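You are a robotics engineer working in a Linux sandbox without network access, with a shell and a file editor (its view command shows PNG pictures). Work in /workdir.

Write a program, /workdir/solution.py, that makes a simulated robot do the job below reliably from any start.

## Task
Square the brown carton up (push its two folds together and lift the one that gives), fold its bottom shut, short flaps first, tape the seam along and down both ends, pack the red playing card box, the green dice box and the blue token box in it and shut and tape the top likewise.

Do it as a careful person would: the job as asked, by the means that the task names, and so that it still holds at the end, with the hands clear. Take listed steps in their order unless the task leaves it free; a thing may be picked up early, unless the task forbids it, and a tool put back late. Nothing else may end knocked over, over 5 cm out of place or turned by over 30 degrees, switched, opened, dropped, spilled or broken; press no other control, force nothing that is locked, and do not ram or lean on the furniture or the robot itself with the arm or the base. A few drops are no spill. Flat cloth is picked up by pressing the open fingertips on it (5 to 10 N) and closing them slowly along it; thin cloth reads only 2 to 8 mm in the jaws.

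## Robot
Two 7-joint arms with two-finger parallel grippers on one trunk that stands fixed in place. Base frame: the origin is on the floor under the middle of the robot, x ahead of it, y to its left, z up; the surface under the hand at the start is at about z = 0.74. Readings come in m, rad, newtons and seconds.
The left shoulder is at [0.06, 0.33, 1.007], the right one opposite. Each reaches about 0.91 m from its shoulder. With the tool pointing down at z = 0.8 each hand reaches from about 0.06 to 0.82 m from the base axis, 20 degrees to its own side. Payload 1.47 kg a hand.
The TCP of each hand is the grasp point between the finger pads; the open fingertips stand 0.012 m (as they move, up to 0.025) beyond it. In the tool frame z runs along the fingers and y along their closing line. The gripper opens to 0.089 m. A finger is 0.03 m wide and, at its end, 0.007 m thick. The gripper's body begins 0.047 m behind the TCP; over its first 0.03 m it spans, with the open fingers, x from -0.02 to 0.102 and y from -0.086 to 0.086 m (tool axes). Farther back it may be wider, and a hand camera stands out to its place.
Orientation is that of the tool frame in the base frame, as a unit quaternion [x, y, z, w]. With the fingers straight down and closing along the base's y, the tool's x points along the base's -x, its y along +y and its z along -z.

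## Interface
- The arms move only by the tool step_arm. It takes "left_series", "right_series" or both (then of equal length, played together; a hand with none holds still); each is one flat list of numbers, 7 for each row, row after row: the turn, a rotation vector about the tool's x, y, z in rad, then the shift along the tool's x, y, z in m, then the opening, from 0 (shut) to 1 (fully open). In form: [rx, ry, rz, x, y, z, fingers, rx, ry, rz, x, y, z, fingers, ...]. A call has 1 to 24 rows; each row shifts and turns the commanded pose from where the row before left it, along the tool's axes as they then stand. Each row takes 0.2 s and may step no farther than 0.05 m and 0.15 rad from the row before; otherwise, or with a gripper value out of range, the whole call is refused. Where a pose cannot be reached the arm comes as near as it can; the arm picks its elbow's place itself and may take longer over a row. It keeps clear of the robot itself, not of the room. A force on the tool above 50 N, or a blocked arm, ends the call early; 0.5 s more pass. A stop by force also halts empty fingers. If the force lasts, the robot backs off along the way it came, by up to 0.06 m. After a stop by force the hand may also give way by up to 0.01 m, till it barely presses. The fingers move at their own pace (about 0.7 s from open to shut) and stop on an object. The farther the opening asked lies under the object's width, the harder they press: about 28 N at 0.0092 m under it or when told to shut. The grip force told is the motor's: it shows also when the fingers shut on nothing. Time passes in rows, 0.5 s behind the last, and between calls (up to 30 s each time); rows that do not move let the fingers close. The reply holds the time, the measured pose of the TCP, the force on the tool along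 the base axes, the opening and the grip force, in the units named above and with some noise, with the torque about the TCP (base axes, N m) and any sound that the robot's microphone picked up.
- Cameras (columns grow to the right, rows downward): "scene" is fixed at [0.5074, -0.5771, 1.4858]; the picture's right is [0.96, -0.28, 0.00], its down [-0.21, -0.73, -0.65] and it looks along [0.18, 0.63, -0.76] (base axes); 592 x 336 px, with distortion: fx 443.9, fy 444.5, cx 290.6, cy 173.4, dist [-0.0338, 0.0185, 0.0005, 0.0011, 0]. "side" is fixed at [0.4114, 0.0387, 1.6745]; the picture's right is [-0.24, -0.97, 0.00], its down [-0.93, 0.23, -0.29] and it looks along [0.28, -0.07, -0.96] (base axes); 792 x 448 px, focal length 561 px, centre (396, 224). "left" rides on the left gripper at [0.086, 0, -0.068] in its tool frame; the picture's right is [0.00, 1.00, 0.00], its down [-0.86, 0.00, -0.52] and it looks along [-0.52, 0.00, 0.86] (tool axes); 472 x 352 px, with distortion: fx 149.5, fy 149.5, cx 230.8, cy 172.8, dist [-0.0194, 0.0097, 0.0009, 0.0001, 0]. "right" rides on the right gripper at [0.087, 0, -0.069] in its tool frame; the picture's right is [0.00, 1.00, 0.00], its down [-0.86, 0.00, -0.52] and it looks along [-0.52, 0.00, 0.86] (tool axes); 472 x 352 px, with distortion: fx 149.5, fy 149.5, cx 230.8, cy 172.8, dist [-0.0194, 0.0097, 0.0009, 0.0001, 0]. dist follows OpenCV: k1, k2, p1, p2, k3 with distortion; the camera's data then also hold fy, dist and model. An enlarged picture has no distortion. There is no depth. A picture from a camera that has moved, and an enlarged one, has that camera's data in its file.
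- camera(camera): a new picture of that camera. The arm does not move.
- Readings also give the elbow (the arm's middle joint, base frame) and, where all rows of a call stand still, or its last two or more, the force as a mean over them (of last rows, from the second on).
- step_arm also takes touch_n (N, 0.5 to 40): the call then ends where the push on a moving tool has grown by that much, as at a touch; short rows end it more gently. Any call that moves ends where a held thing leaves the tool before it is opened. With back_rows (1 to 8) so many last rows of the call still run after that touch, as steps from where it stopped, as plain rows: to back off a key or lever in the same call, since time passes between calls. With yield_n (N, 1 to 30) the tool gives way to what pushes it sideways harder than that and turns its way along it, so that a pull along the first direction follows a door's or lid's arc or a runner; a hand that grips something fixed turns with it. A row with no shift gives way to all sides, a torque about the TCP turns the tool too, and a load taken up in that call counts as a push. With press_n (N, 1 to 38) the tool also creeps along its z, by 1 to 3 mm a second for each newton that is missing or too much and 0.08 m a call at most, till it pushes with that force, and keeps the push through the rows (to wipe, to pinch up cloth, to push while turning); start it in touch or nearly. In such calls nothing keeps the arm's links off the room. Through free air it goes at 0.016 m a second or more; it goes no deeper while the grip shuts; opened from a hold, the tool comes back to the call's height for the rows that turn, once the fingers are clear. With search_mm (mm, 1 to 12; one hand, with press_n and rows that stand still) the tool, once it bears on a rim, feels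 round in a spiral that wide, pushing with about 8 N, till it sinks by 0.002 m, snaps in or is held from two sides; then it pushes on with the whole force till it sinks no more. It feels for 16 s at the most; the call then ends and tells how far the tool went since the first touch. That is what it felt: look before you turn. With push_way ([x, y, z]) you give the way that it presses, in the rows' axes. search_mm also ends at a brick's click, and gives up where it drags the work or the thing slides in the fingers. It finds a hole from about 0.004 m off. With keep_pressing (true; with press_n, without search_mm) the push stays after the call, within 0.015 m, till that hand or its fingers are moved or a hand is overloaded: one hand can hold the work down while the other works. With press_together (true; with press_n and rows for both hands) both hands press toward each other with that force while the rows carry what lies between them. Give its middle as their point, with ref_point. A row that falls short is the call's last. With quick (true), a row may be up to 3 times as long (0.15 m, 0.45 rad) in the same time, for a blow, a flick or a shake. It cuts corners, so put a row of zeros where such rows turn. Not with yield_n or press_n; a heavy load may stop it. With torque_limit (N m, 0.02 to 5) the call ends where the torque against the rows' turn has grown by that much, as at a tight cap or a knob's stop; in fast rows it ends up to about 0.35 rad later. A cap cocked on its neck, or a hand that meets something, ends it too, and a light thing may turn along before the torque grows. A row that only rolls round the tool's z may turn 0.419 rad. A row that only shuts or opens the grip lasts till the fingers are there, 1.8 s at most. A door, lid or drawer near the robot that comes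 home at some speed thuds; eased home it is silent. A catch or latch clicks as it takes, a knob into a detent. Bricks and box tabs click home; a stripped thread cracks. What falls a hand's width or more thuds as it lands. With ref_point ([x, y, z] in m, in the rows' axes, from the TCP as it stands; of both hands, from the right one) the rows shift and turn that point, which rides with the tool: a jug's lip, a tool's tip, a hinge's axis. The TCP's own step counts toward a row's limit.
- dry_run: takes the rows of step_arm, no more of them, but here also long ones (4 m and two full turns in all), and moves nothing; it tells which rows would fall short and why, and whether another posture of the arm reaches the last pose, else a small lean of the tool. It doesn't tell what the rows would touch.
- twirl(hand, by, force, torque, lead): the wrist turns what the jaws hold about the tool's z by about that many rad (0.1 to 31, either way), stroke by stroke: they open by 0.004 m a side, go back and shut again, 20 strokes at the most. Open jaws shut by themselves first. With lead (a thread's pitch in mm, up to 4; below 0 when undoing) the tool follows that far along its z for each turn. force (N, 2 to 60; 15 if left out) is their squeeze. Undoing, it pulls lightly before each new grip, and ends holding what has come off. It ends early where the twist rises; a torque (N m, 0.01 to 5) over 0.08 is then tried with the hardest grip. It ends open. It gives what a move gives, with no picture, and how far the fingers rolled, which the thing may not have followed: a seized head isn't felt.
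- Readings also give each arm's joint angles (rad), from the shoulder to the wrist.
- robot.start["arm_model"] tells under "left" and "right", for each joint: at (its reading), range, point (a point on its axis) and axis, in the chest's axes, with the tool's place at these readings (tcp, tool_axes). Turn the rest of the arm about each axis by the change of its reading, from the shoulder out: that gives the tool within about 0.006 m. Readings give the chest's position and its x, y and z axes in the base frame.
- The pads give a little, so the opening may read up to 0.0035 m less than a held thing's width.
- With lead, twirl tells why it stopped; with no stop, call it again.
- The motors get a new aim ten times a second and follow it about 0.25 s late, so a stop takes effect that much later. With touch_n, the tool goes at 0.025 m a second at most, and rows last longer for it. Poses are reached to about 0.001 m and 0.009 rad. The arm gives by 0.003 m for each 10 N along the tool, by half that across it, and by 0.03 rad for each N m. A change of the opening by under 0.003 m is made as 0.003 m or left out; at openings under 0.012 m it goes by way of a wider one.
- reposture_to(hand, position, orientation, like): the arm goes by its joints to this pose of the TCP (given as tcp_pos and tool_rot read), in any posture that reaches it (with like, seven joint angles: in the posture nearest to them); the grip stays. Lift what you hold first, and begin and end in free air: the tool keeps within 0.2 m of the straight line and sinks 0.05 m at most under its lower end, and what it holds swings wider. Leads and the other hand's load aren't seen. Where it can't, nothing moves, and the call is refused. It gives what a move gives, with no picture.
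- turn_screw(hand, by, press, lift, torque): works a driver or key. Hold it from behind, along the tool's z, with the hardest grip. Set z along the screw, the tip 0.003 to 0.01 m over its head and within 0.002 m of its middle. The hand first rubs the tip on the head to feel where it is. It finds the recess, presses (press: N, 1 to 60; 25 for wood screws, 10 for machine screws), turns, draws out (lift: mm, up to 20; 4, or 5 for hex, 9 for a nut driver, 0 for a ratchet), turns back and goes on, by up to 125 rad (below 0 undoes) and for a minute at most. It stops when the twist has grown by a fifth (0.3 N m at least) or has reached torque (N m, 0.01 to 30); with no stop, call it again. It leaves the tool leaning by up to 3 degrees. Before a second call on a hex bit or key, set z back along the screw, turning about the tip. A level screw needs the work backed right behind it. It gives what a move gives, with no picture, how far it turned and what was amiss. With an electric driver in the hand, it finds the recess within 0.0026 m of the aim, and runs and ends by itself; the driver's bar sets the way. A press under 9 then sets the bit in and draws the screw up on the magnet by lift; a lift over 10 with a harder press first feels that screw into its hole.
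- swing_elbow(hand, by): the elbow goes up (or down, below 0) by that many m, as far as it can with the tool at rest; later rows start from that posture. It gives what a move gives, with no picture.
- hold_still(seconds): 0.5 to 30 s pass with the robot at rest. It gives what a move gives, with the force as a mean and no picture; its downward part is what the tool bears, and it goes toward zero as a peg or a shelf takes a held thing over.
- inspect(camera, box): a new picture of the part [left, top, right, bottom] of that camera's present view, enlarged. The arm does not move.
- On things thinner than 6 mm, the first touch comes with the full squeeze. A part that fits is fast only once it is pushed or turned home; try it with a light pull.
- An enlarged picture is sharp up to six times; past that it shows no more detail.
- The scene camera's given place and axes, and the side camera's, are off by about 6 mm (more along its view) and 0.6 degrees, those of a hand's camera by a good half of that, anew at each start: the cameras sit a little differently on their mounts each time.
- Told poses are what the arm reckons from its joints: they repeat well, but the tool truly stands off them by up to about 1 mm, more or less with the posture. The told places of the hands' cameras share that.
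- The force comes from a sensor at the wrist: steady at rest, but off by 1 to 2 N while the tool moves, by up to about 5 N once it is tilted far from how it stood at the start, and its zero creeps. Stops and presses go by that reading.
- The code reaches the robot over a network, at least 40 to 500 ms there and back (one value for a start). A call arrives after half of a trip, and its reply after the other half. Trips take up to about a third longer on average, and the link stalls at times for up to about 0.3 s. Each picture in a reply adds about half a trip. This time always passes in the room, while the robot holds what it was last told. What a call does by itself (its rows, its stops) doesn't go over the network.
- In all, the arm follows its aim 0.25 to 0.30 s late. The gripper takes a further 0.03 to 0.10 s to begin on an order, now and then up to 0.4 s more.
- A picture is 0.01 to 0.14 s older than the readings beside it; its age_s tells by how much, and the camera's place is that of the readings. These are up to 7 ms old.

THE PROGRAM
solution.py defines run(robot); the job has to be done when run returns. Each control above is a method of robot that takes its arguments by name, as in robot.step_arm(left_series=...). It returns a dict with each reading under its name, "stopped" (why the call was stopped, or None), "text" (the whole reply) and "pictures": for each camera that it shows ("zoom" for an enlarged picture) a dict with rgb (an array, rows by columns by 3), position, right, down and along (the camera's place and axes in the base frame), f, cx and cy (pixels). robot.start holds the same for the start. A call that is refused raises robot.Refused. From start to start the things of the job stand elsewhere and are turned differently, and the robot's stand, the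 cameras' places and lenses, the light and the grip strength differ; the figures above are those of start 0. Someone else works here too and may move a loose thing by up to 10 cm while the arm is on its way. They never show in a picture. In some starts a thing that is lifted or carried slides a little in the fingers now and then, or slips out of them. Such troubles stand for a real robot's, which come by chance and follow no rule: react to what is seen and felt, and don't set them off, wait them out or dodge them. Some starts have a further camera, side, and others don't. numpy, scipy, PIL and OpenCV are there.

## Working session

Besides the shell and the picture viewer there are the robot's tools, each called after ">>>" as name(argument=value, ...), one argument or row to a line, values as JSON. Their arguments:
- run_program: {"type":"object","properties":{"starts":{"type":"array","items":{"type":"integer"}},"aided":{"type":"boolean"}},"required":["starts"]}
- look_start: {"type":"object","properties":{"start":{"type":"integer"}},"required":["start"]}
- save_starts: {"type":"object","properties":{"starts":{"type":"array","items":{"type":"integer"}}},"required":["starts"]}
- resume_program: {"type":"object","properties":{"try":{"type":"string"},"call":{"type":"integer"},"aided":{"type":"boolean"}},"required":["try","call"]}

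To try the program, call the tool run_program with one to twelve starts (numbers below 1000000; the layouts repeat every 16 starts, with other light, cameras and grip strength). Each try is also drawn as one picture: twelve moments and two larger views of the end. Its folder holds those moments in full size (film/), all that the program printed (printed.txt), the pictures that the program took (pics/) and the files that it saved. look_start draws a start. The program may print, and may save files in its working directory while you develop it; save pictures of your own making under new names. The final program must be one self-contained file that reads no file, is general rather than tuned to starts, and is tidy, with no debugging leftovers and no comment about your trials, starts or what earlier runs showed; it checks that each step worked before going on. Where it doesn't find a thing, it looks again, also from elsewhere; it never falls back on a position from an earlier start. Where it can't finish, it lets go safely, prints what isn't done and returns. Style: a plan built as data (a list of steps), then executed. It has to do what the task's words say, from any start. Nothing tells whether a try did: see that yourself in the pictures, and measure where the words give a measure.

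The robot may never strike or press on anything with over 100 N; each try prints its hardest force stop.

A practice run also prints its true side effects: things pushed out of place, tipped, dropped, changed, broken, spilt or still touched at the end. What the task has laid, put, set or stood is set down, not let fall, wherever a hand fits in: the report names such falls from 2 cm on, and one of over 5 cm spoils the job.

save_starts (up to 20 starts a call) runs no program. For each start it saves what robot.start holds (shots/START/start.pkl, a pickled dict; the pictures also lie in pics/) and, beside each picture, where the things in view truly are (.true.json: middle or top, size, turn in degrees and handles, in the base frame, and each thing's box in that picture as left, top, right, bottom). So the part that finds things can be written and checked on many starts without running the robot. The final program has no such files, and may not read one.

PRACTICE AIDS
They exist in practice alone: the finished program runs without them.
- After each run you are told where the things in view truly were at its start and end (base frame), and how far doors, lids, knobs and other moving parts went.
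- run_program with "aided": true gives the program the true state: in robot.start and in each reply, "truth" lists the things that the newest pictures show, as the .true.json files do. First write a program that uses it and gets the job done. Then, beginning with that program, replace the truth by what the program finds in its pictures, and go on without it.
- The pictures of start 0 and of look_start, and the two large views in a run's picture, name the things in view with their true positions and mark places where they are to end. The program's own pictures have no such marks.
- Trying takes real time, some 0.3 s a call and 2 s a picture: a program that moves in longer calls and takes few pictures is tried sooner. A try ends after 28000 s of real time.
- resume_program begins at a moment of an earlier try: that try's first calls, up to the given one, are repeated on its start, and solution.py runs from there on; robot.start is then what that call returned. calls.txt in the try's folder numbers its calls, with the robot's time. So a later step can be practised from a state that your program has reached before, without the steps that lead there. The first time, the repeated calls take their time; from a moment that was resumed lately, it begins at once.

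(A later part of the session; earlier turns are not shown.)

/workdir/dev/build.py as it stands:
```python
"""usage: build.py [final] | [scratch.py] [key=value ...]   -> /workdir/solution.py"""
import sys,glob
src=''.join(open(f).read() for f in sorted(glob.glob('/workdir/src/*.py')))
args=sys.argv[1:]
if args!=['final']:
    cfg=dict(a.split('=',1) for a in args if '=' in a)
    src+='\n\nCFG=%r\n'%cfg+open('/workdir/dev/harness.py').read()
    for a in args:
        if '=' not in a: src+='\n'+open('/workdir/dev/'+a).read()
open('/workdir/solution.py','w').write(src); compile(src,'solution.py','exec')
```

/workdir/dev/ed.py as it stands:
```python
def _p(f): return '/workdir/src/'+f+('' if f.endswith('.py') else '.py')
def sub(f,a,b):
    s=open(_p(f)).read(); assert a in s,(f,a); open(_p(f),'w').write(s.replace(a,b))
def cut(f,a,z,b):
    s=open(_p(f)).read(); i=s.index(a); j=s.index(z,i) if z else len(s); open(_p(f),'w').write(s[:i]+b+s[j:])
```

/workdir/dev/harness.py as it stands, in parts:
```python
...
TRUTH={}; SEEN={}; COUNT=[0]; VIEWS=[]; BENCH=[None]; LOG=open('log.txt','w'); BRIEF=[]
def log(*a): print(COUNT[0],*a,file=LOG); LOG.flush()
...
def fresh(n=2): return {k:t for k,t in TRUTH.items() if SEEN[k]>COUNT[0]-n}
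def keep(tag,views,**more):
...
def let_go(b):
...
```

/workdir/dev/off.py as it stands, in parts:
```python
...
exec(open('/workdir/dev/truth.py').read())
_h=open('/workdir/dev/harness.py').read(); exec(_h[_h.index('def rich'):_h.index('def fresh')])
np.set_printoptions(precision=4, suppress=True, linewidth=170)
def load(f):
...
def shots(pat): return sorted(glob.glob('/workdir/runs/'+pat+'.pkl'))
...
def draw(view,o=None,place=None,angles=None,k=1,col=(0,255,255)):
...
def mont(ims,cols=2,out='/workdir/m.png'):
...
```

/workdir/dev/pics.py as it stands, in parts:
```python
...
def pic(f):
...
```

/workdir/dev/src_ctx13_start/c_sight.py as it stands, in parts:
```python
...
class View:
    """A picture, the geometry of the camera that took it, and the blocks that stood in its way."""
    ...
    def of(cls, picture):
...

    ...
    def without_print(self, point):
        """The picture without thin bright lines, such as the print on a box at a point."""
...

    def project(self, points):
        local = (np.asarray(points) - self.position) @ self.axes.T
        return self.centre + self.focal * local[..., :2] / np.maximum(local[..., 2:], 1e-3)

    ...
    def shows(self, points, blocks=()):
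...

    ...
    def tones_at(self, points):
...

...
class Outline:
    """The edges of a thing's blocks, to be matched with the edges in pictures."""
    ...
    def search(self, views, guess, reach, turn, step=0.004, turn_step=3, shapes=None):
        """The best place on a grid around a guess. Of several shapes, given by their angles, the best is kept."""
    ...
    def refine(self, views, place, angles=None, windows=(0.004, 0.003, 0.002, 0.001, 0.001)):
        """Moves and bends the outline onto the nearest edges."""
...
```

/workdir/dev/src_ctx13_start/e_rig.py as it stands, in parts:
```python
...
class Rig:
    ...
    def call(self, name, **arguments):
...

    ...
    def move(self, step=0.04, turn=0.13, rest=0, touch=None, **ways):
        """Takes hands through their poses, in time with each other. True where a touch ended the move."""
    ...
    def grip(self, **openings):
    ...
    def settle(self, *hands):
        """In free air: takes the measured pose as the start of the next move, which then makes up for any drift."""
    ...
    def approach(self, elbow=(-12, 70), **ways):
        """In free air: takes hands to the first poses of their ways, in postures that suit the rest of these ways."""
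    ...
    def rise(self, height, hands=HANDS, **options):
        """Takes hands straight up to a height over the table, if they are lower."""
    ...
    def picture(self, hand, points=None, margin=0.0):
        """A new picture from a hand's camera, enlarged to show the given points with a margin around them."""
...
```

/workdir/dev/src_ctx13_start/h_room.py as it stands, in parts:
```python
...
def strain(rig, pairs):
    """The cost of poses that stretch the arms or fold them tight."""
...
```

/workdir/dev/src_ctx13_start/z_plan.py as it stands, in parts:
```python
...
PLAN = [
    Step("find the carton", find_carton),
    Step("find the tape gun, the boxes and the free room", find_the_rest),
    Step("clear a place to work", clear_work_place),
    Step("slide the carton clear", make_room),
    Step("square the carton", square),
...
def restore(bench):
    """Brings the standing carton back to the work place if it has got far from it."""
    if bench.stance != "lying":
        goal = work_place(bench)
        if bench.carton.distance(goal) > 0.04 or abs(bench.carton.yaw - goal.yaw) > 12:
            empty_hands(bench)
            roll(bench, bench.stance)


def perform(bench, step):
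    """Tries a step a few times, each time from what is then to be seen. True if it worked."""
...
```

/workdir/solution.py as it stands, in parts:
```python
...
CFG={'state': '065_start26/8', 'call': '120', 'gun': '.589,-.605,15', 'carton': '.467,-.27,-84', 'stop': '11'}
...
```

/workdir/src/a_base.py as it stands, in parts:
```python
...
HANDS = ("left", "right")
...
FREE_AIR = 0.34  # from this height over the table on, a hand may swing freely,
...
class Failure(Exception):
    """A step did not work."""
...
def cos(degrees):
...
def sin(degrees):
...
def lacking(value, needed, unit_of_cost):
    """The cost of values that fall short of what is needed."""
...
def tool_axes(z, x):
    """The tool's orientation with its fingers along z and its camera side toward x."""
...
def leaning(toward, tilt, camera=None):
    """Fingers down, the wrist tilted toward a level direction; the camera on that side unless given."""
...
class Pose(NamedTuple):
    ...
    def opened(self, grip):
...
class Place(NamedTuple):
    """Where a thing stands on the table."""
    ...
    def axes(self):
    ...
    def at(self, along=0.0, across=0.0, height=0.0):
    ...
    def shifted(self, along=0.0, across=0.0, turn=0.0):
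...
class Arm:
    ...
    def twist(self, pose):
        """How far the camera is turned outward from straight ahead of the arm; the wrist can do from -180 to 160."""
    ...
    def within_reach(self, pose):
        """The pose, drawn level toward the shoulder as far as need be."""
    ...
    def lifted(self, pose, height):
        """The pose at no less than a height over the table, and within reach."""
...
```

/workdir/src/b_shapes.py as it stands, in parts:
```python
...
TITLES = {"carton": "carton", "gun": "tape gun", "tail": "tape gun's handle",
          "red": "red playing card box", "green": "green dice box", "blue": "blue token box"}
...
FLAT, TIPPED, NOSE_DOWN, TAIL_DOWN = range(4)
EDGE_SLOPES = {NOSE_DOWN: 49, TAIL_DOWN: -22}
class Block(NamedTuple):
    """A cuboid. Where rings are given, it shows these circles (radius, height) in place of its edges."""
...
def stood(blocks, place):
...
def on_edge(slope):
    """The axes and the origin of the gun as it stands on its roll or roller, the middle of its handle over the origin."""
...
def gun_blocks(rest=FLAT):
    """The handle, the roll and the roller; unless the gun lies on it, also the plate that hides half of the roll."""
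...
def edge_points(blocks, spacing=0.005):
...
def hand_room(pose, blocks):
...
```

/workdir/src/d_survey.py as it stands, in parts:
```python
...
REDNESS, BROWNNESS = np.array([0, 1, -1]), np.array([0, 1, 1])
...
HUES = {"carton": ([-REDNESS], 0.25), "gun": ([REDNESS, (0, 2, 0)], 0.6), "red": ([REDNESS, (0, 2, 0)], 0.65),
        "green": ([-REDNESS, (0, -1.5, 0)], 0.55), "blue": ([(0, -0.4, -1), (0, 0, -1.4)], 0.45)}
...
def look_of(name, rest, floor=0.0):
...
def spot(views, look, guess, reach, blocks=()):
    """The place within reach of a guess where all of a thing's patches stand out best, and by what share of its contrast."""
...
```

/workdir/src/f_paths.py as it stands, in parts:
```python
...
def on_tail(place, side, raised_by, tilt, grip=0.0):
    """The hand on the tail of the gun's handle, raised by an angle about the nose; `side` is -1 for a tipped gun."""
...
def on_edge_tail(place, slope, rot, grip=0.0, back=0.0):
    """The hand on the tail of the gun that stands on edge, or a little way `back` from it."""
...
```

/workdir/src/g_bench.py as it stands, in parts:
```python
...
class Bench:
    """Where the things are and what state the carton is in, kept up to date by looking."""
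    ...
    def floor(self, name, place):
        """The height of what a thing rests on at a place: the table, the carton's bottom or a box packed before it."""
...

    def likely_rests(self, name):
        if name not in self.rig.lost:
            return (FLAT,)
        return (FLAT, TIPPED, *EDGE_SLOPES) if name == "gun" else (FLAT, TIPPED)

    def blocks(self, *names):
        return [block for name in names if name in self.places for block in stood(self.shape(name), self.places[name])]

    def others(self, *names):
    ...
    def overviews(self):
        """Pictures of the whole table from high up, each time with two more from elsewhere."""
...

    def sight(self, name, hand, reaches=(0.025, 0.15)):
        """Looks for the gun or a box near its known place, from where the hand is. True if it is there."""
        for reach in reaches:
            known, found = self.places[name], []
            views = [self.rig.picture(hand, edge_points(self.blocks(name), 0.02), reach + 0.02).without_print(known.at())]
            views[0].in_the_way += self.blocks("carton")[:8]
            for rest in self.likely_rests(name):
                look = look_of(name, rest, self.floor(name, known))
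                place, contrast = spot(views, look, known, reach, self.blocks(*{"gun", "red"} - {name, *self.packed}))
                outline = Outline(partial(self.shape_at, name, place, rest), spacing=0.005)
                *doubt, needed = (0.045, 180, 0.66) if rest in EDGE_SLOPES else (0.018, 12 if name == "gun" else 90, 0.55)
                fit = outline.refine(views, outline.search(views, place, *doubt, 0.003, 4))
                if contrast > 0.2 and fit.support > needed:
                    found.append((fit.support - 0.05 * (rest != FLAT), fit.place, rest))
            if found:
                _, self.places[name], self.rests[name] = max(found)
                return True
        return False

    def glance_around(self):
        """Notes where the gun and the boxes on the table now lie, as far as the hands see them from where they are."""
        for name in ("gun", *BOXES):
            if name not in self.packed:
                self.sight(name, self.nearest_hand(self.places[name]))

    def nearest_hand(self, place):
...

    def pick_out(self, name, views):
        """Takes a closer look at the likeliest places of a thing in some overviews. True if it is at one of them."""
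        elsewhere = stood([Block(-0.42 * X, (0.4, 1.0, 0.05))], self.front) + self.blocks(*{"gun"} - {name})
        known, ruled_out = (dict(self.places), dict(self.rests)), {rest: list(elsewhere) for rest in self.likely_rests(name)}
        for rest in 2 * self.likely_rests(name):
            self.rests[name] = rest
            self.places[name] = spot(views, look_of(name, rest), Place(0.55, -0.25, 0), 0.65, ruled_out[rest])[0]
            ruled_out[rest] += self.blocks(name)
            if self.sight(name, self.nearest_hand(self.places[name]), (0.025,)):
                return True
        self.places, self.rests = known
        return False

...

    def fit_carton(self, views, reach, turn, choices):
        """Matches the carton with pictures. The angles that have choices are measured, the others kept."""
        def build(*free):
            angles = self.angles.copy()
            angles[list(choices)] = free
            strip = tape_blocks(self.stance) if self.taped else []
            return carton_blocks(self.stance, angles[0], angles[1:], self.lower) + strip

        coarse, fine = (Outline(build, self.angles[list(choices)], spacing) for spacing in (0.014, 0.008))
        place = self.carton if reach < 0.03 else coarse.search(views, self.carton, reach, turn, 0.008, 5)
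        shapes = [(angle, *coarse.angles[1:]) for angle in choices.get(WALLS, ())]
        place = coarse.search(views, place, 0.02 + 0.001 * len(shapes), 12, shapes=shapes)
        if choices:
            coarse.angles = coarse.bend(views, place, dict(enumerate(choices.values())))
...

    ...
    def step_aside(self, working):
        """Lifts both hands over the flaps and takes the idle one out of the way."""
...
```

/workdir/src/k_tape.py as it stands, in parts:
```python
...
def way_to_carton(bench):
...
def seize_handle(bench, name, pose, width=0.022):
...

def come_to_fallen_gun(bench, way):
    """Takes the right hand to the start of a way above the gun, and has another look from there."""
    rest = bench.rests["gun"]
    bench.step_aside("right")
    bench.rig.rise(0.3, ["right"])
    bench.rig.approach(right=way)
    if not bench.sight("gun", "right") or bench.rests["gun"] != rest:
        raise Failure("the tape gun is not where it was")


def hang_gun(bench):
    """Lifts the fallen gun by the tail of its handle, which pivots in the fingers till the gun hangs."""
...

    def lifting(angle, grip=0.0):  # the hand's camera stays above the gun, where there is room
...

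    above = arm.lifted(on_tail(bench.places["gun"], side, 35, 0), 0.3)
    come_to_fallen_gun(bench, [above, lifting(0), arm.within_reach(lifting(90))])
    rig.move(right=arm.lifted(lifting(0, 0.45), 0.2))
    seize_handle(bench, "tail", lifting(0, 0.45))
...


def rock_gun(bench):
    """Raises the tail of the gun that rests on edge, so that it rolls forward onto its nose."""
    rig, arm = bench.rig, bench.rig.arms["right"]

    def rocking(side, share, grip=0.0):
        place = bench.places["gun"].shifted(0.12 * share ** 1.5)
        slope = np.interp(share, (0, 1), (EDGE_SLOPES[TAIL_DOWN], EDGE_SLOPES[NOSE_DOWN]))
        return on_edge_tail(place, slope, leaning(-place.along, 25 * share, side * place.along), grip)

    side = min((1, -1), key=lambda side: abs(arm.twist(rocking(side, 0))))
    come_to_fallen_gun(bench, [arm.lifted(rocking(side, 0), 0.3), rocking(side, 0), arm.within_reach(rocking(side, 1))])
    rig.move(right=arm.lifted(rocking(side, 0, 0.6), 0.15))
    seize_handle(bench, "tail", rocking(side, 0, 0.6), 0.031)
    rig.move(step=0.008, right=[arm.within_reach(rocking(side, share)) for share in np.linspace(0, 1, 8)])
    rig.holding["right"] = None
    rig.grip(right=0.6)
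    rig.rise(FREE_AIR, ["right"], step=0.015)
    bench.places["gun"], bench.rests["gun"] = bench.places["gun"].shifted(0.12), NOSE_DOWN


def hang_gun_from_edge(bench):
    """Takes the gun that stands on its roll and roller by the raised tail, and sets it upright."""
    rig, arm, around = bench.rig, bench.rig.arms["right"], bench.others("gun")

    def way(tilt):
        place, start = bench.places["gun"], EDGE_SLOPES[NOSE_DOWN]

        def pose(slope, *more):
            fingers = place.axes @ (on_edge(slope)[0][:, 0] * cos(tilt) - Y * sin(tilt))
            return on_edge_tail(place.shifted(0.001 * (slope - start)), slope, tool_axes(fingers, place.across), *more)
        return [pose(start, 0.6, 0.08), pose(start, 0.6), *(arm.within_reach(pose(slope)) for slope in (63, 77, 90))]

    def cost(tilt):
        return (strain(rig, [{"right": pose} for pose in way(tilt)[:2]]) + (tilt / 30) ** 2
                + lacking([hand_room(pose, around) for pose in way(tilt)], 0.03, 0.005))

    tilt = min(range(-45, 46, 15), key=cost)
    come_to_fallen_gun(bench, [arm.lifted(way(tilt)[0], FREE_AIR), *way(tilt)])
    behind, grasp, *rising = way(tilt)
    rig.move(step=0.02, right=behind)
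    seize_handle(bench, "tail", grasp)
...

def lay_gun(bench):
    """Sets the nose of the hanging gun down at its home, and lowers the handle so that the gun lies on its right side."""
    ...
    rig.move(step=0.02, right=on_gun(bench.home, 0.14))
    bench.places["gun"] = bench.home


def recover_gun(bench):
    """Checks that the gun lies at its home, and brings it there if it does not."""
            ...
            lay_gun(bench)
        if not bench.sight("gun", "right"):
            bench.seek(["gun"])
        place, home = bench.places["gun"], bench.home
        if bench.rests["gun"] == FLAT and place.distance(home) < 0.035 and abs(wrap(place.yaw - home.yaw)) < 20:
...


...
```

View /workdir/m.png

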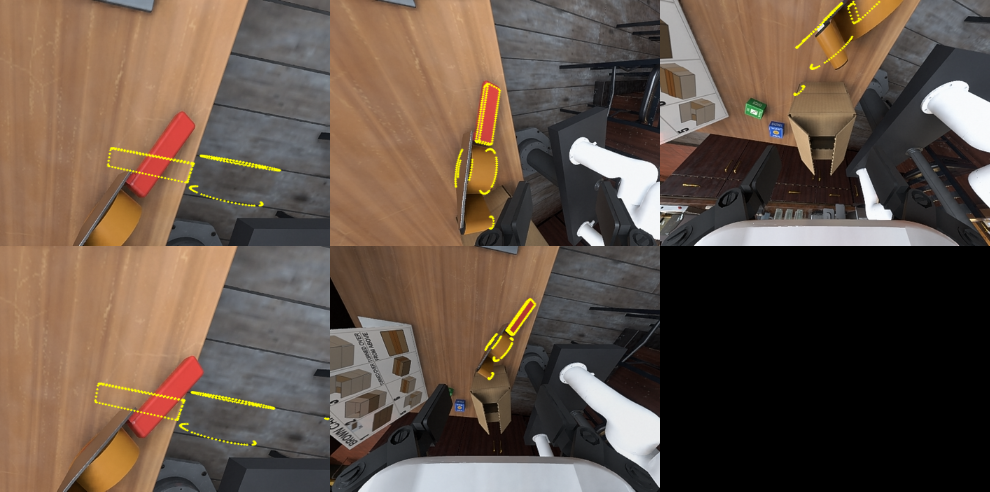

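```bash
cd /workdir/dev; python - <<'E'
from ed import *
sub('c_sight','''    def project(self, points):''','''    def only(self, hues):
        """The picture with nothing but what has some hues."""
        amount = np.clip((self.tones @ np.transpose(hues)).min(-1), 0.3, 0.7)
        return View(np.dstack([300 * amount] * 3), self.position, self.axes, self.focal, self.centre, self.in_the_way)

    def project(self, points):''')
cut('g_bench','    def sight(self','    def glance_around','''    def fit_thing(self, name, rest, view, guess):
        """Matches the gun or a box with a picture, around the place where its colour stands out."""
        outline = Outline(partial(self.shape_at, name, guess, rest), spacing=0.005)
        if rest in EDGE_SLOPES:
            place = outline.search([view, *[view.only(HUES[name][0])] * 2], guess, 0.045, 180, 0.003, 4)
        else:
            place = outline.search([view], guess, 0.018, 12 if name == "gun" else 90, 0.003, 4)
        return outline.refine([view], place)

    def sight(self, name, hand, reaches=(0.025, 0.15)):
        """Looks for the gun or a box near its known place, from where the hand is. True if it is there."""
        margin = 0.12 if name == "gun" and name in self.rig.lost else 0.02
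        for reach in reaches:
            known, found = self.places[name], []
            view = self.rig.picture(hand, edge_points(self.blocks(name), 0.02), reach + margin).without_print(known.at())
            view.in_the_way += self.blocks("carton")[:8]
            for rest in self.likely_rests(name):
                look = look_of(name, rest, self.floor(name, known))
                place, contrast = spot([view], look, known, reach, self.blocks(*{"gun", "red"} - {name, *self.packed}))
                fit = self.fit_thing(name, rest, view, place)
                if contrast > 0.2 and fit.support > (0.66 if rest in EDGE_SLOPES else 0.55):
                    found.append((fit.support - 0.05 * (rest != FLAT), fit.place, rest))
            if found:
                _, self.places[name], self.rests[name] = max(found)
                return True
        return False

''')
E
cat > t_edge.py <<'E'
from pics import *
from multiprocessing import Pool
B0=Bench(object.__new__(Rig))
def allfits(v,known,reach):
    w=v.without_print(known.at()); out=[]
    for rest in range(4):
        p,c=spot([w],look_of('gun',rest),known,reach); out.append((B0.fit_thing('gun',rest,w,p),c))
    return out
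def job(a):
    tag,f,known,reach=a
    if f.endswith('pkl'):
        d=load(f); v=d['views'][0]; known=known or d['bench'].places['gun']
    else: v=View.of(pic(f))
    return tag+' '+' | '.join('c%.1f s%.2f'%(c,f.support)+(' (%.3f %.3f %.0f)'%tuple(f.place) if f.support>.55 and c>.2 else '') for f,c in allfits(v,known,reach))
J=[('B',f,Place(.38,-.57,0),.06) for f in shots('082_*/shot_*gun')[1:5]]+[('A','/workdir/runs/078_start90/pics/%d_zoom.png'%n,Place(.7,-.5,0),.15) for n in (148,152,153,154,159,160,161,167,168)]
J+=[('F92','/workdir/runs/078_start92/pics/%d_zoom.png'%n,Place(.62,-.5,0),.15) for n in (318,319,322)]
J+=[(f.split('/')[-2]+f[-13:-8],f,None,.15) for f in shots('06[3]_*/shot_*_gun')+shots('07[2-7]_*/shot_*_gun')[::3]]
with Pool(2) as p: print('\n'.join(p.map(job,J)))
E
time OMP_NUM_THREADS=1 python t_edge.py
```

```text
B c0.3 s0.21 | c0.2 s0.24 | c0.9 s0.34 | c0.9 s0.51
B c0.3 s0.31 | c0.2 s0.31 | c0.9 s0.39 | c0.9 s0.83 (0.369 -0.596 51)
B c0.0 s0.40 | c0.0 s0.32 | c0.0 s0.80 | c0.0 s0.73
B c0.3 s0.22 | c0.2 s0.26 | c1.0 s0.26 | c1.0 s0.54
A c0.4 s0.57 (0.711 -0.453 149) | c0.3 s0.44 | c0.6 s0.90 (0.697 -0.504 90) | c0.6 s0.47
A c0.5 s0.60 (0.764 -0.653 101) | c0.4 s0.75 (0.753 -0.657 112) | c0.7 s0.89 (0.689 -0.429 -65) | c0.5 s0.61 (0.767 -0.655 288)
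A c0.5 s0.51 | c0.4 s0.53 | c0.7 s0.94 (0.702 -0.520 91) | c0.6 s0.55 (0.840 -0.490 171)
A c0.5 s0.35 | c0.4 s0.39 | c0.8 s0.89 (0.702 -0.520 91) | c0.6 s0.25
A c0.2 s0.63 | c0.1 s0.69 | c0.7 s0.78 (0.688 -0.353 -74) | c0.5 s0.86 (0.736 -0.621 99)
A c0.3 s0.46 | c0.3 s0.54 | c0.7 s0.91 (0.700 -0.521 91) | c0.6 s0.57 (0.768 -0.573 118)
A c0.3 s0.31 | c0.3 s0.31 | c0.7 s0.81 (0.699 -0.522 91) | c0.6 s0.35
A c0.5 s0.56 (0.739 -0.446 190) | c0.5 s0.55 (0.813 -0.442 196) | c0.8 s0.95 (0.703 -0.520 91) | c0.7 s0.49
A c0.5 s0.39 | c0.5 s0.39 | c0.8 s0.84 (0.704 -0.520 91) | c0.7 s0.31
F92 c0.8 s0.75 (0.663 -0.489 57) | c0.5 s0.41 | c0.8 s0.35 | c0.8 s0.33
F92 c0.8 s0.84 (0.664 -0.490 58) | c0.5 s0.44 | c0.8 s0.46 | c0.8 s0.42
F92 c0.9 s0.74 (0.666 -0.488 58) | c0.5 s0.35 | c0.6 s0.35 | c0.7 s0.54
063_start10_0122 c0.3 s0.36 | c0.7 s0.87 (0.472 -0.737 101) | c0.4 s0.50 | c0.5 s0.59 (0.476 -0.831 95)
063_start10_0126 c0.3 s0.37 | c0.9 s0.75 (0.477 -0.738 101) | c0.5 s0.60 (0.491 -0.826 107) | c0.7 s0.64 (0.476 -0.830 279)
063_start10_0142 c0.7 s0.95 (0.606 -0.600 15) | c0.4 s0.46 | c0.4 s0.53 | c0.7 s0.57 (0.528 -0.640 -165)
063_start10_0147 c0.7 s0.97 (0.606 -0.600 15) | c0.4 s0.48 | c0.4 s0.43 | c0.6 s0.46
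063_start10_0149 c0.6 s0.95 (0.606 -0.600 15) | c0.4 s0.37 | c0.3 s0.55 | c0.4 s0.50
063_start10_0216 c0.7 s0.97 (0.588 -0.603 15) | c0.4 s0.46 | c0.4 s0.39 | c0.6 s0.61 (0.511 -0.643 197)
072_start78_0407 c0.6 s0.96 (0.658 -0.529 69) | c0.4 s0.71 (0.649 -0.527 85) | c0.8 s0.45 | c0.8 s0.57 (0.640 -0.616 77)
073_start78_0407 c0.6 s0.95 (0.658 -0.529 69) | c0.4 s0.71 (0.649 -0.527 85) | c0.8 s0.45 | c0.8 s0.57 (0.639 -0.616 77)
073_start78_0464 c0.9 s0.75 (0.472 -0.532 347) | c0.5 s0.33 | c0.6 s0.37 | c0.7 s0.49
074_start78_0407 c0.6 s0.96 (0.658 -0.529 69) | c0.4 s0.70 (0.649 -0.527 85) | c0.8 s0.55 | c0.8 s0.57 (0.640 -0.616 77)
076_start39_0133 c0.8 s0.97 (0.402 -0.652 0) | c0.4 s0.47 | c0.4 s0.45 | c0.7 s0.67 (0.318 -0.667 176)
076_start39_0162 c0.0 s0.25 | c0.0 s0.35 | c0.0 s0.47 | c0.0 s0.35
076_start39_0172 c0.6 s0.96 (0.382 -0.655 2) | c0.4 s0.44 | c0.2 s0.50 | c0.4 s0.66 (0.300 -0.673 178)
076_start39_0204 c0.9 s0.87 (0.401 -0.654 0) | c0.5 s0.31 | c0.6 s0.23 | c0.8 s0.44
076_start39_0230 c0.8 s0.95 (0.428 -0.651 0) | c0.4 s0.50 | c0.4 s0.52 | c0.7 s0.52
076_start39_0244 c0.8 s0.98 (0.428 -0.651 0) | c0.4 s0.46 | c0.4 s0.44 | c0.7 s0.68 (0.344 -0.667 176)
077_start34_0113 c0.8 s0.95 (0.753 -0.394 25) | c0.4 s0.46 | c0.4 s0.45 | c0.7 s0.43
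077_start34_0144 c0.0 s0.28 | c0.0 s0.35 | c0.1 s0.37 | c0.1 s0.33
077_start34_0155 c0.6 s0.97 (0.762 -0.383 26) | c0.4 s0.42 | c0.2 s0.55 | c0.4 s0.64 (0.692 -0.438 208)
077_start34_0189 c0.7 s0.92 (0.749 -0.396 26) | c0.3 s0.38 | c0.5 s0.30 | c0.6 s0.33
077_start34_0258 c0.7 s0.95 (0.753 -0.394 25) | c0.4 s0.42 | c0.4 s0.41 | c0.7 s0.37
real	3m7.810s
user	5m46.414s
sys	0m1.895s
```

```bash
cd /workdir/dev; cat > x_fall.py <<'E'
def before(bench):
    """falls=7,-5: open the fingers at that pose of the way there (below 0: of the way back)"""
    rig=bench.rig
    if 'gun' in CFG:
        rig.settle(*HANDS); rig.aim['right']=rig.aim['right'].opened(0); rig.holding['right']='gun'; COUNT[0]=int(CFG['call'])
        rig.mount_error={h:np.zeros(6) for h in HANDS}; bench.carton=Place(*eval(CFG['carton'])); bench.home=bench.places['gun']=Place(*eval(CFG['gun']))
    elif not perform(bench,PLAN[8]): return
    for k in eval(CFG['falls']+','):
        way=way_to_carton(bench); rig.move(right=way[-1])
        if k>0: rig.move(right=way[::-1][:9-max(k-3,0)]); path=way[max(k-3,0):k+1]+[p.opened(.34) for p in way[k+1:k+2] or way[-1:]]
        else: path=way[-k:][::-1]+[way[-k-1].opened(.34)]
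        with suppress(Failure): rig.move(right=path)
        let_go(bench); rig.call('camera',camera='scene'); T=fresh(1).get('red tape gun'); n=COUNT[0]
        print('fall',k,'@%d'%n,T and (T['centre'],T['yaw'],T.get('tilt'))); log('FALL',k)
        if not perform(bench,PLAN[8]): print('NOT RECOVERED'); raise SystemExit
    perform(bench,PLAN[10])
E
python build.py x_fall.py state=065_start26/8 call=120 gun=.589,-.605,15 carton=.467,-.27,-84 stop=8 falls=8,6,-7,4,-5,-3 tries=4
```

```text
(no output)
```

>>> resume_program(
  try="078_start90",
  call=120,
  aided=true,
)

```text
start 90: the program ran to its end; ended at 558 s after 79 calls; force stops 0; side effects: none; picture: runs/083_start90/film.png
truly, at the start (base frame, m): red playing card box middle [0.503, -0.025, 0.75], turned 31.0 degrees; brown carton inside top [0.465, -0.189, 0.813], turned -112.0 degrees; green dice box middle [0.72, -0.207, 0.758], turned 66.0 degrees; blue token box middle [0.663, -0.098, 0.756], turned 173.0 degrees; brown carton left bottom flap middle [0.441, -0.147, 0.748], turned to 0.0 degrees (shut 90.0, open 0.0); brown carton left wall middle [0.513, -0.176, 0.748], turned to 2.0 degrees (shut 90.0, open 0.0); brown carton back wall middle [0.45, -0.334, 0.751], turned to 178.0 degrees (shut 90.0, open 0.0); brown carton front bottom flap middle [0.426, -0.174, 0.742], turned to 0.0 degrees (shut 90.0, open 0.0); brown carton right wall middle [0.439, -0.362, 0.744], turned to 2.0 degrees (shut 90.0, open 0.0); brown carton back bottom flap middle [0.374, -0.304, 0.751], turned to 0.0 degrees (shut 90.0, open 0.0); brown carton back top flap middle [0.525, -0.364, 0.751], turned to 0.0 degrees (shut 90.0, open 0.0); brown carton right bottom flap middle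 [0.367, -0.333, 0.744], turned to -0.0 degrees (shut 90.0, open 0.0); brown carton right top flap middle [0.511, -0.39, 0.744], turned to -0.0 degrees (shut 90.0, open 0.0); brown carton left top flap middle [0.585, -0.205, 0.748], turned to 0.0 degrees (shut 90.0, open 0.0); brown carton front top flap middle [0.577, -0.234, 0.742], turned to 0.0 degrees (shut 90.0, open 0.0); red tape gun middle [0.589, -0.605, 0.769], turned 15.0 degrees
truly, at the end (base frame, m): brown carton middle [0.404, -0.219, 0.856], turned -83.0 degrees; red playing card box middle [0.503, -0.025, 0.75], turned 31.0 degrees; brown carton inside top [0.475, -0.21, 0.896], turned -83.0 degrees; green dice box middle [0.72, -0.207, 0.758], turned 66.0 degrees; blue token box middle [0.663, -0.098, 0.756], turned 173.0 degrees; red tape gun middle [0.494, -0.518, 0.789], turned 52.0 degrees; valve spool middle [0.424, -0.782, 0.764], turned -98.0 degrees; white washer middle [0.505, -0.793, 0.758], turned 82.0 degrees; valve spool middle [0.416, -0.833, 0.764], turned -98.0 degrees; faucet lever middle [0.569, -0.803, 0.771], turned -98.0 degrees; brown carton right wall middle [0.488, -0.312, 0.856], turned to 89.7 degrees (shut 90.0, open 0.0); brown carton right bottom flap middle [0.483, -0.276, 0.9], turned to 86.8 degrees (shut 90.0, open 0.0); white washer middle [0.498, -0.845, 0.758], turned 82.0 degrees; faucet lever middle [0.562, -0.854, 0.771], turned -98.0 degrees; brown carton front bottom flap middle [0.428, -0.216, 0.929], turned to 41.4 degrees (shut 90.0, open 0.0); brown carton right top flap middle [0.487, -0.312, 0.779], turned to -0.0 degrees (shut 90.0, open 0.0)
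truly, parts that move: brown carton left bottom flap turns from 90 (shut) to 0 (open) degrees: 0 at the start, 0 to 87 on the way, 86.1 at the end; brown carton left wall turns from 90 (shut) to 0 (open) degrees: 2 at the start, 2 to 91 on the way, 89.7 at the end; brown carton back wall turns from 90 (shut) to 0 (open) degrees: 178 at the start, 89 to 178 on the way, 90.3 at the end; brown carton front bottom flap turns from 90 (shut) to 0 (open) degrees: 0 at the start, 0 to 42.1 on the way, 41.4 at the end; brown carton right wall turns from 90 (shut) to 0 (open) degrees: 2 at the start, 2 to 91 on the way, 89.7 at the end; brown carton back bottom flap turns from 90 (shut) to 0 (open) degrees: 0 at the start, 0 to 42 on the way, 42 at the end; brown carton back top flap turns from 90 (shut) to 0 (open) degrees: 0 at the start, 0 to 0.5 on the way, 0.5 at the end; brown carton right bottom flap turns from 90 (shut) to 0 (open) degrees: -0 at the start, -0 to 87.1 on the way, 86.8 at the end
fall 8 @127 ([0.494, -0.518, 0.789], 52.0, 90)
take the tape gun: the tape gun is not where it was
take the tape gun: the tape gun is not where it was
take the tape gun: the tape gun is not where it was
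take the tape gun: the tape gun is not where it was
NOT RECOVERED
```

```bash
cd /workdir/runs/083_start90; grep "SIGHT\|TROUBLE" log.txt | cut -c1-160 | head -12; cd ../../dev; python - <<'E'
import sys
s=open('t_edge.py').read(); exec(s[:s.index('J=[')])
ims=[]
for f in shots('083_*/shot_*_gun')[:3]:
    d=load(f); v=d['views'][0]; o=allfits(v,Place(.44,-.59,0),.06); print(f[-14:],*['c%.1f s%.2f %s'%(c,q.support,np.round(q.place,3)) for q,c in o])
    ims.append(draw(v,Outline(partial(gun_blocks,3),spacing=.005),o[3][0].place))
mont(ims,3)
E
```

```text
123 TROUBLE None 
129 SIGHT gun True rest2 [  0.737  -0.553 348.22 ] err 242.8 -34.8 -63.8
133 SIGHT gun False rest2 [  0.737  -0.553 348.22 ] err 242.8 -34.8 -63.8
133 TROUBLE Failure('the tape gun is not where it was') come_to_fallen_gun:1769<hang_gun_from_edge:1823<recover_gun:1860<take_gun:1869
137 SIGHT gun False rest2 [  0.737  -0.553 348.22 ] err 242.8 -34.8 -63.8
142 SIGHT gun False rest0 [ 0.438 -0.59  40.   ] err -56.0 -72.0 -12.0
143 SIGHT gun False rest1 [  0.486   0.042 300.   ] err -8.0 560.0 -112.0
144 SIGHT gun False rest2 [ 0.45  -0.606 50.   ] err -44.0 -88.0 -2.0
145 SIGHT gun True rest3 [ 0.439 -0.597 53.498] err -55.0 -78.9 1.5
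149 SIGHT gun False rest3 [ 0.439 -0.597 53.498] err -55.0 -78.9 1.5
149 TROUBLE Failure('the tape gun is not where it was') come_to_fallen_gun:1769<rock_gun:1796<recover_gun:1860<take_gun:1869
153 SIGHT gun True rest3 [ 0.42  -0.606 50.69 ] err -73.8 -88.4 -1.3
t_0129_gun.pkl c0.0 s0.30 [ 0.482 -0.601 78.783] c0.0 s0.33 [ 0.518 -0.572 81.031] c0.0 s0.69 [  0.408  -0.589 260.538] c0.1 s0.52 [ 0.453 -0.594 64.74 ]
t_0133_gun.pkl c0.1 s0.23 [  0.447  -0.598 221.961] c0.0 s0.48 [  0.44   -0.593 247.929] c0.3 s0.64 [  0.489  -0.533 203.277] c0.4 s0.49 [ 0.439 -0.584 51.303]
t_0137_gun.pkl c0.1 s0.21 [  0.445  -0.602 221.942] c0.0 s0.33 [ 0.45  -0.566 92.456] c0.3 s0.52 [  0.49   -0.535 205.509] c0.4 s0.60 [ 0.439 -0.583 51.181]
```

View /workdir/m.png

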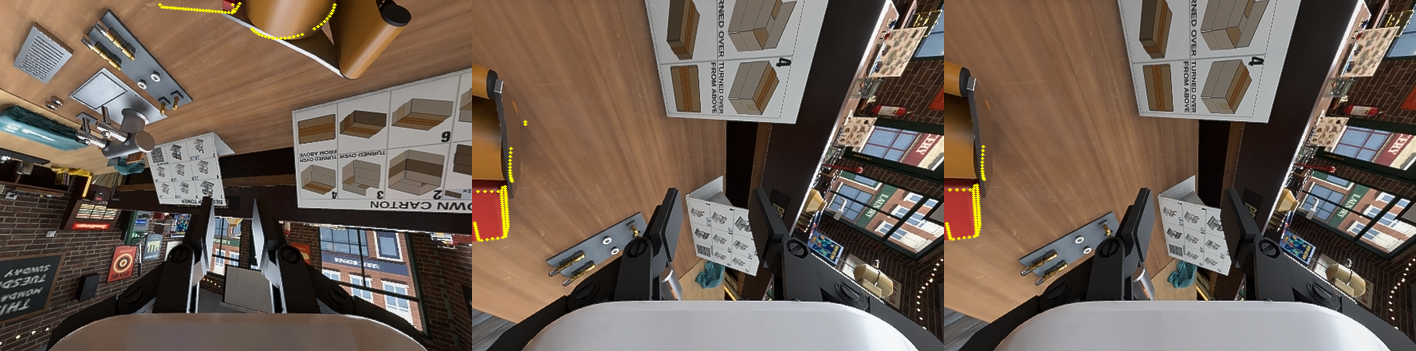

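```bash
cd /workdir/dev; grep "SIGHT\|TROUBLE" ../runs/083_start90/log.txt | cut -c1-90 | tail -n +13; python - <<'E'
import sys
s=open('t_edge.py').read(); exec(s[:s.index('J=[')])
ims=[]
for n in (142,144,145,149,153):
    f=shots('083_*/shot_0%d_gun'%n)[0]
    d=load(f); v=d['views'][0]; o=allfits(v,Place(.44,-.59,0),.025); print(f[-14:],*['c%.1f s%.2f %s'%(c,q.support,np.round(q.place,3)) for q,c in o[2:]],d['T']['red tape gun']['handles'])
    ims.append(draw(v,Outline(partial(gun_blocks,3),spacing=.005),Place(.436,-.592,52)))
mont(ims,3)
E
```

```text
157 SIGHT gun True rest2 [ 0.417 -0.613 54.412] err -76.8 -95.2 2.4
157 TROUBLE Failure('the tape gun is not where it was') come_to_fallen_gun:1769<rock_gun:1
187 SIGHT gun False rest2 [ 0.417 -0.613 54.412] err -76.8 -95.2 2.4
192 SIGHT gun False rest0 [  0.502   0.242 190.   ] err 8.0 760.0 138.0
193 SIGHT gun True rest3 [ 0.44  -0.596 53.354] err -54.2 -77.7 1.4
197 SIGHT gun False rest3 [ 0.44  -0.596 53.354] err -54.2 -77.7 1.4
197 TROUBLE Failure('the tape gun is not where it was') come_to_fallen_gun:1769<rock_gun:1
t_0142_gun.pkl c0.9 s0.40 [ 0.445 -0.609 57.62 ] c0.9 s0.71 [ 0.439 -0.597 53.67 ] [[0.437, -0.592, 0.772]]
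t_0144_gun.pkl c0.9 s0.41 [ 0.447 -0.606 57.872] c0.9 s0.72 [ 0.438 -0.597 53.591] [[0.437, -0.592, 0.772]]
t_0145_gun.pkl c0.9 s0.56 [ 0.45  -0.602 60.881] c0.9 s0.68 [ 0.44  -0.595 53.452] [[0.437, -0.592, 0.772]]
t_0149_gun.pkl c0.8 s0.63 [ 0.422 -0.611 49.878] c0.8 s0.49 [  0.486  -0.537 224.285] [[0.437, -0.592, 0.772]]
t_0153_gun.pkl c0.9 s0.39 [ 0.414 -0.596 39.473] c0.8 s0.75 [ 0.42  -0.606 50.67 ] [[0.437, -0.592, 0.772]]
```

View /workdir/m.png

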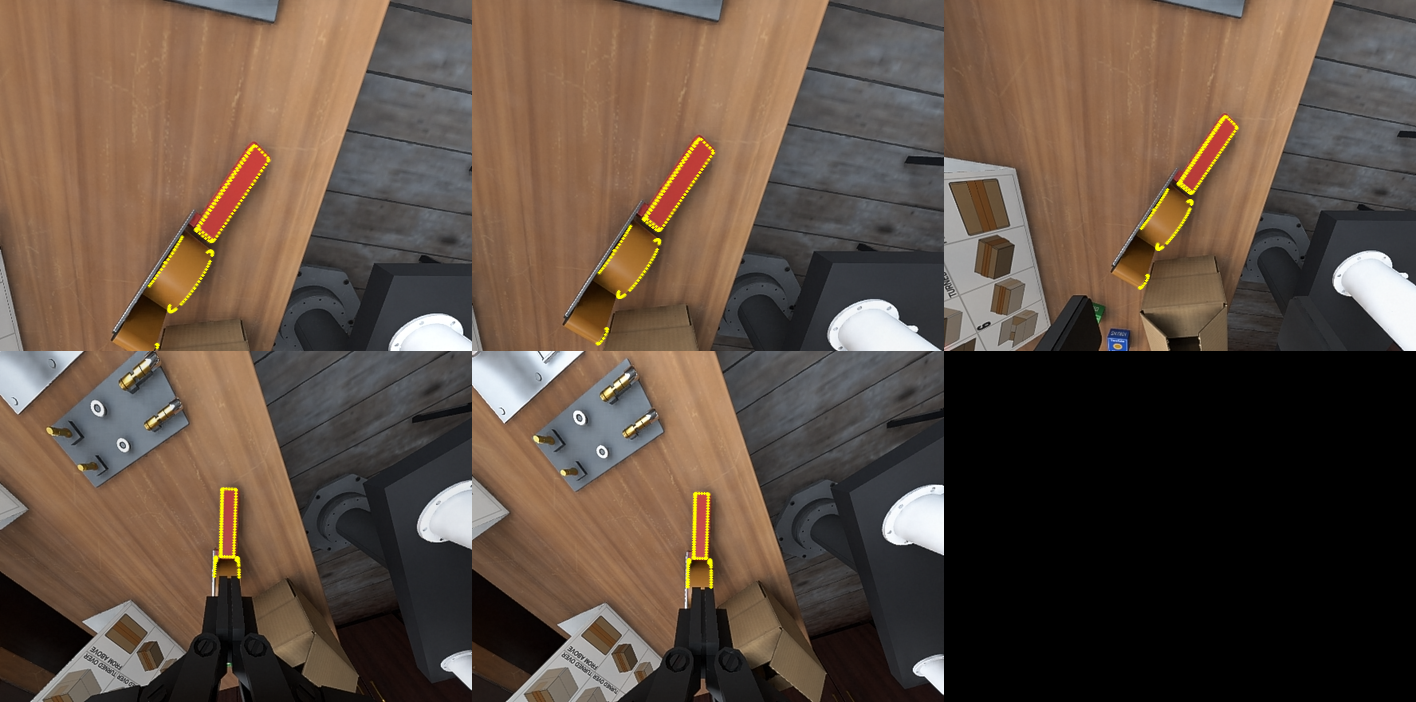

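```bash
cd /workdir/dev; python - <<'E'
from ed import *
cut('g_bench','    def likely_rests','    def blocks','''    def likely_rests(self, name):
        return (FLAT, TIPPED) if name in self.rig.lost else (FLAT,)

''')
cut('g_bench','    def fit_thing','    def glance_around','''    def sight(self, name, hand, reaches=(0.025, 0.15)):
        """Looks for the gun or a box near its known place, from where the hand is. True if it is there."""
        for reach in reaches:
            known, found = self.places[name], []
            views = [self.rig.picture(hand, edge_points(self.blocks(name), 0.02), reach + 0.02).without_print(known.at())]
            views[0].in_the_way += self.blocks("carton")[:8]
            for rest in self.likely_rests(name):
                look = look_of(name, rest, self.floor(name, known))
                place, contrast = spot(views, look, known, reach, self.blocks(*{"gun", "red"} - {name, *self.packed}))
                outline = Outline(partial(self.shape_at, name, place, rest), spacing=0.005)
                fit = outline.refine(views, outline.search(views, place, 0.018, 12 if name == "gun" else 90, 0.003, 4))
                if contrast > 0.2 and fit.support > 0.55 and (name != "gun" or self.handle_shows(views, fit.place, rest)):
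                    found.append((fit.support - 0.05 * (rest != FLAT), fit.place, rest))
            if found:
                _, self.places[name], self.rests[name] = max(found)
                return True
        return False

    def handle_shows(self, views, place, rest):
        """Whether some pictures are red where the handle of a gun at a place would be."""
        handle, *others = stood(gun_blocks(rest), place) + self.blocks("carton")
        points = handle.centre + np.linspace(-0.055, 0.055, 12)[:, None] * handle.axes[:, 0]
        redness = np.concatenate([(view.tones_at(points) @ REDNESS)[view.shows(points, others)] for view in views])
        return np.sum(redness > 0.4) >= 0.7 * len(redness)

''')
cut('g_bench','    def pick_out','    def fit_carton','''    def spot_on_table(self, views, name, rest, ruled_out=()):
        beyond = stood([Block(-0.42 * X, (0.4, 1.0, 0.05))], self.front)
        return spot(views, look_of(name, rest), Place(0.55, -0.25, 0), 0.65, [*beyond, *ruled_out])

    def pick_out(self, name, views):
        """Takes a closer look at the two likeliest places of a thing in some overviews. True if it is at one of them."""
        known, ruled_out = dict(self.places), self.blocks(*{"gun"} - {name})
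        for _ in range(2):
            spots = [self.spot_on_table(views, name, rest, ruled_out) for rest in self.likely_rests(name)]
            self.places[name], self.rests[name] = max(spots, key=itemgetter(1))[0], FLAT
            ruled_out += self.blocks(name)
            if self.sight(name, self.nearest_hand(self.places[name]), (0.025,)):
                return True
        self.places = known
        return name == "gun" and name in self.rig.lost and len(views) > 2 and self.pick_out_on_edge(views)

    def pick_out_on_edge(self, views):
        """Matches a gun that stands on edge with overviews from several places. True if it is there."""
        found, reds = [], [view.only(HUES["gun"][0]) for view in views]
        for rest in EDGE_SLOPES:
            outline, guess = Outline(partial(gun_blocks, rest)), self.spot_on_table(views, "gun", rest, self.blocks("red"))[0]
            fit = outline.refine(views, outline.search(views + 2 * reds, guess, 0.048, 180, 0.004, 5))
            if fit.support > 0.55 and self.handle_shows(views, fit.place, rest):
                found.append((fit.support, fit.place, rest))
        if found:
            _, self.places["gun"], self.rests["gun"] = max(found)
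        return bool(found)

    def seek(self, names):
        """Looks all over the table for the gun or for boxes."""
        missing = names
        for views in self.overviews():
            missing = [name for name in missing if not self.pick_out(name, views)]
            if not missing:
                return views
        raise Failure("not found: " + ", ".join(TITLES[name] for name in missing))

''')
cut('k_tape','def come_to_fallen_gun','def hang_gun(','')
sub('k_tape','''    above = arm.lifted(on_tail(bench.places["gun"], side, 35, 0), 0.3)
    come_to_fallen_gun(bench, [above, lifting(0), arm.within_reach(lifting(90))])
''','''    bench.step_aside("right")
    rig.approach(right=[arm.lifted(on_tail(bench.places["gun"], side, 35, 0), 0.3), lifting(0), arm.within_reach(lifting(90))])
    if not bench.sight("gun", "right"):
        raise Failure("the tape gun is not where it was")
''')
cut('k_tape','def rock_gun','def lay_gun','''def rock_gun(bench):
    """Raises the tail of the gun that rests on edge, so that it rolls forward onto its nose."""
    rig, arm, place = bench.rig, bench.rig.arms["right"], bench.places["gun"]

    def rocking(side, share, grip=0.0):
        slope = np.interp(share, (0, 1), (EDGE_SLOPES[TAIL_DOWN], EDGE_SLOPES[NOSE_DOWN]))
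        rot = leaning(-place.along, 25 * share, side * place.along)
        return on_edge_tail(place.shifted(0.12 * share ** 1.5), slope, rot, grip)

    side = min((1, -1), key=lambda side: abs(arm.twist(rocking(side, 0))))
    grasp, way = rocking(side, 0, 0.65), [arm.within_reach(rocking(side, share)) for share in np.linspace(0, 1, 8)]
    rig.approach(right=[arm.lifted(grasp, FREE_AIR), *way])
    rig.move(right=arm.lifted(grasp, 0.17))
    seize_handle(bench, "tail", grasp, 0.031)
    rig.move(step=0.008, right=way)
    rig.holding["right"] = None
    rig.grip(right=grasp.grip)
    rig.rise(FREE_AIR, ["right"], step=0.015)


def hang_gun_from_edge(bench):
    """Takes the gun that stands on its roll and roller by the raised tail, and sets it upright."""
    rig, arm, place, start = bench.rig, bench.rig.arms["right"], bench.places["gun"], EDGE_SLOPES[NOSE_DOWN]

    def way(tilt):
        def pose(slope, *more):
            fingers = place.axes @ (on_edge(slope)[0][:, 0] * cos(tilt) - Y * sin(tilt))
            return on_edge_tail(place.shifted(0.001 * (slope - start)), slope, tool_axes(fingers, place.across), *more)
        return [pose(start, 0.65, 0.08), pose(start, 0.65), *(arm.within_reach(pose(slope)) for slope in (63, 77, 90))]

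    def cost(tilt):
        return (strain(rig, [{"right": pose} for pose in way(tilt)[:2]]) + (tilt / 30) ** 2
                + lacking([hand_room(pose, bench.others("gun")) for pose in way(tilt)], 0.03, 0.005))

    behind, grasp, *rising = way(min(range(-45, 46, 15), key=cost))
    rig.approach(right=[arm.lifted(behind, FREE_AIR), behind, grasp, *rising])
    rig.move(step=0.02, right=behind)
    seize_handle(bench, "tail", grasp)
    rig.move(step=0.012, right=rising)


''')
sub('k_tape','''    bench.places["gun"] = bench.home


def recover''','''    bench.places["gun"], bench.rests["gun"] = bench.home, FLAT


def recover''')
sub('k_tape','''        if not bench.sight("gun", "right"):
            bench.seek(["gun"])
        place, home''','''        if bench.rests["gun"] in EDGE_SLOPES or not bench.sight("gun", "right"):
            bench.seek(["gun"])
        place, home''')
sub('z_plan','''    if bench.stance != "lying":
        goal''','''    if bench.stance != "lying" and "gun" not in bench.rig.lost:
        goal''')
h=open('harness.py').read()
if 'pick_out_on_edge' not in h:
    open('harness.py','a').write('''_pe=Bench.pick_out_on_edge
def _pe2(s,views):
    t=time.process_time(); r=_pe(s,views); keep('edge',views); log('SIGHT edge',r,s.rests['gun'],np.round(s.places['gun'],3),'true',TRUTH.get('red tape gun',{}).get('handles'),'%.0fs'%(time.process_time()-t)); return r
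Bench.pick_out_on_edge=_pe2
''')
E
cat > t_red.py <<'E'
"""does handle_shows hold on every picture in which the gun was rightly sighted?"""
from off import *
out=[]
for f in shots('0[5-7]*/shot_*_gun'):
    try: d=load(f); b=d['bench']; T=d['T'].get('red tape gun'); p=b.places['gun']
    except Exception as e: continue
    if not T or np.hypot(p.x-T['centre'][0],p.y-T['centre'][1])>.015: continue
    rest=int(getattr(b,'tipped',{}).get('gun') or 0); v=d['views'][0].without_print(p.at()); H,*O=stood(gun_blocks(rest),p)+b.blocks('carton')
    P=H.centre+np.linspace(-.055,.055,12)[:,None]*H.axes[:,0]; r=(v.tones_at(P)@REDNESS)[v.shows(P,O)]
    out.append((np.quantile(r,.3) if len(r) else 9,len(r),f[14:]))
print(len(out)); [print('%.2f %d %s'%o) for o in sorted(out)[:8]]
E
OMP_NUM_THREADS=1 python t_red.py; python build.py x_fall.py state=065_start26/8 call=120 gun=.589,-.605,15 carton=.467,-.27,-84 stop=8 falls=8,6,-7,4,-5,-3 tries=3
```

```text
205
0.57 12 053_start0/shot_0019_gun.pkl
0.57 12 051_start0/shot_0019_gun.pkl
0.58 12 052_start0/shot_0019_gun.pkl
0.59 12 059_start10/shot_0019_gun.pkl
0.61 12 061_start10/shot_0130_gun.pkl
0.62 12 060_start10/shot_0140_gun.pkl
0.64 12 059_start14/shot_0019_gun.pkl
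0.65 12 053_start12/shot_0019_gun.pkl
```

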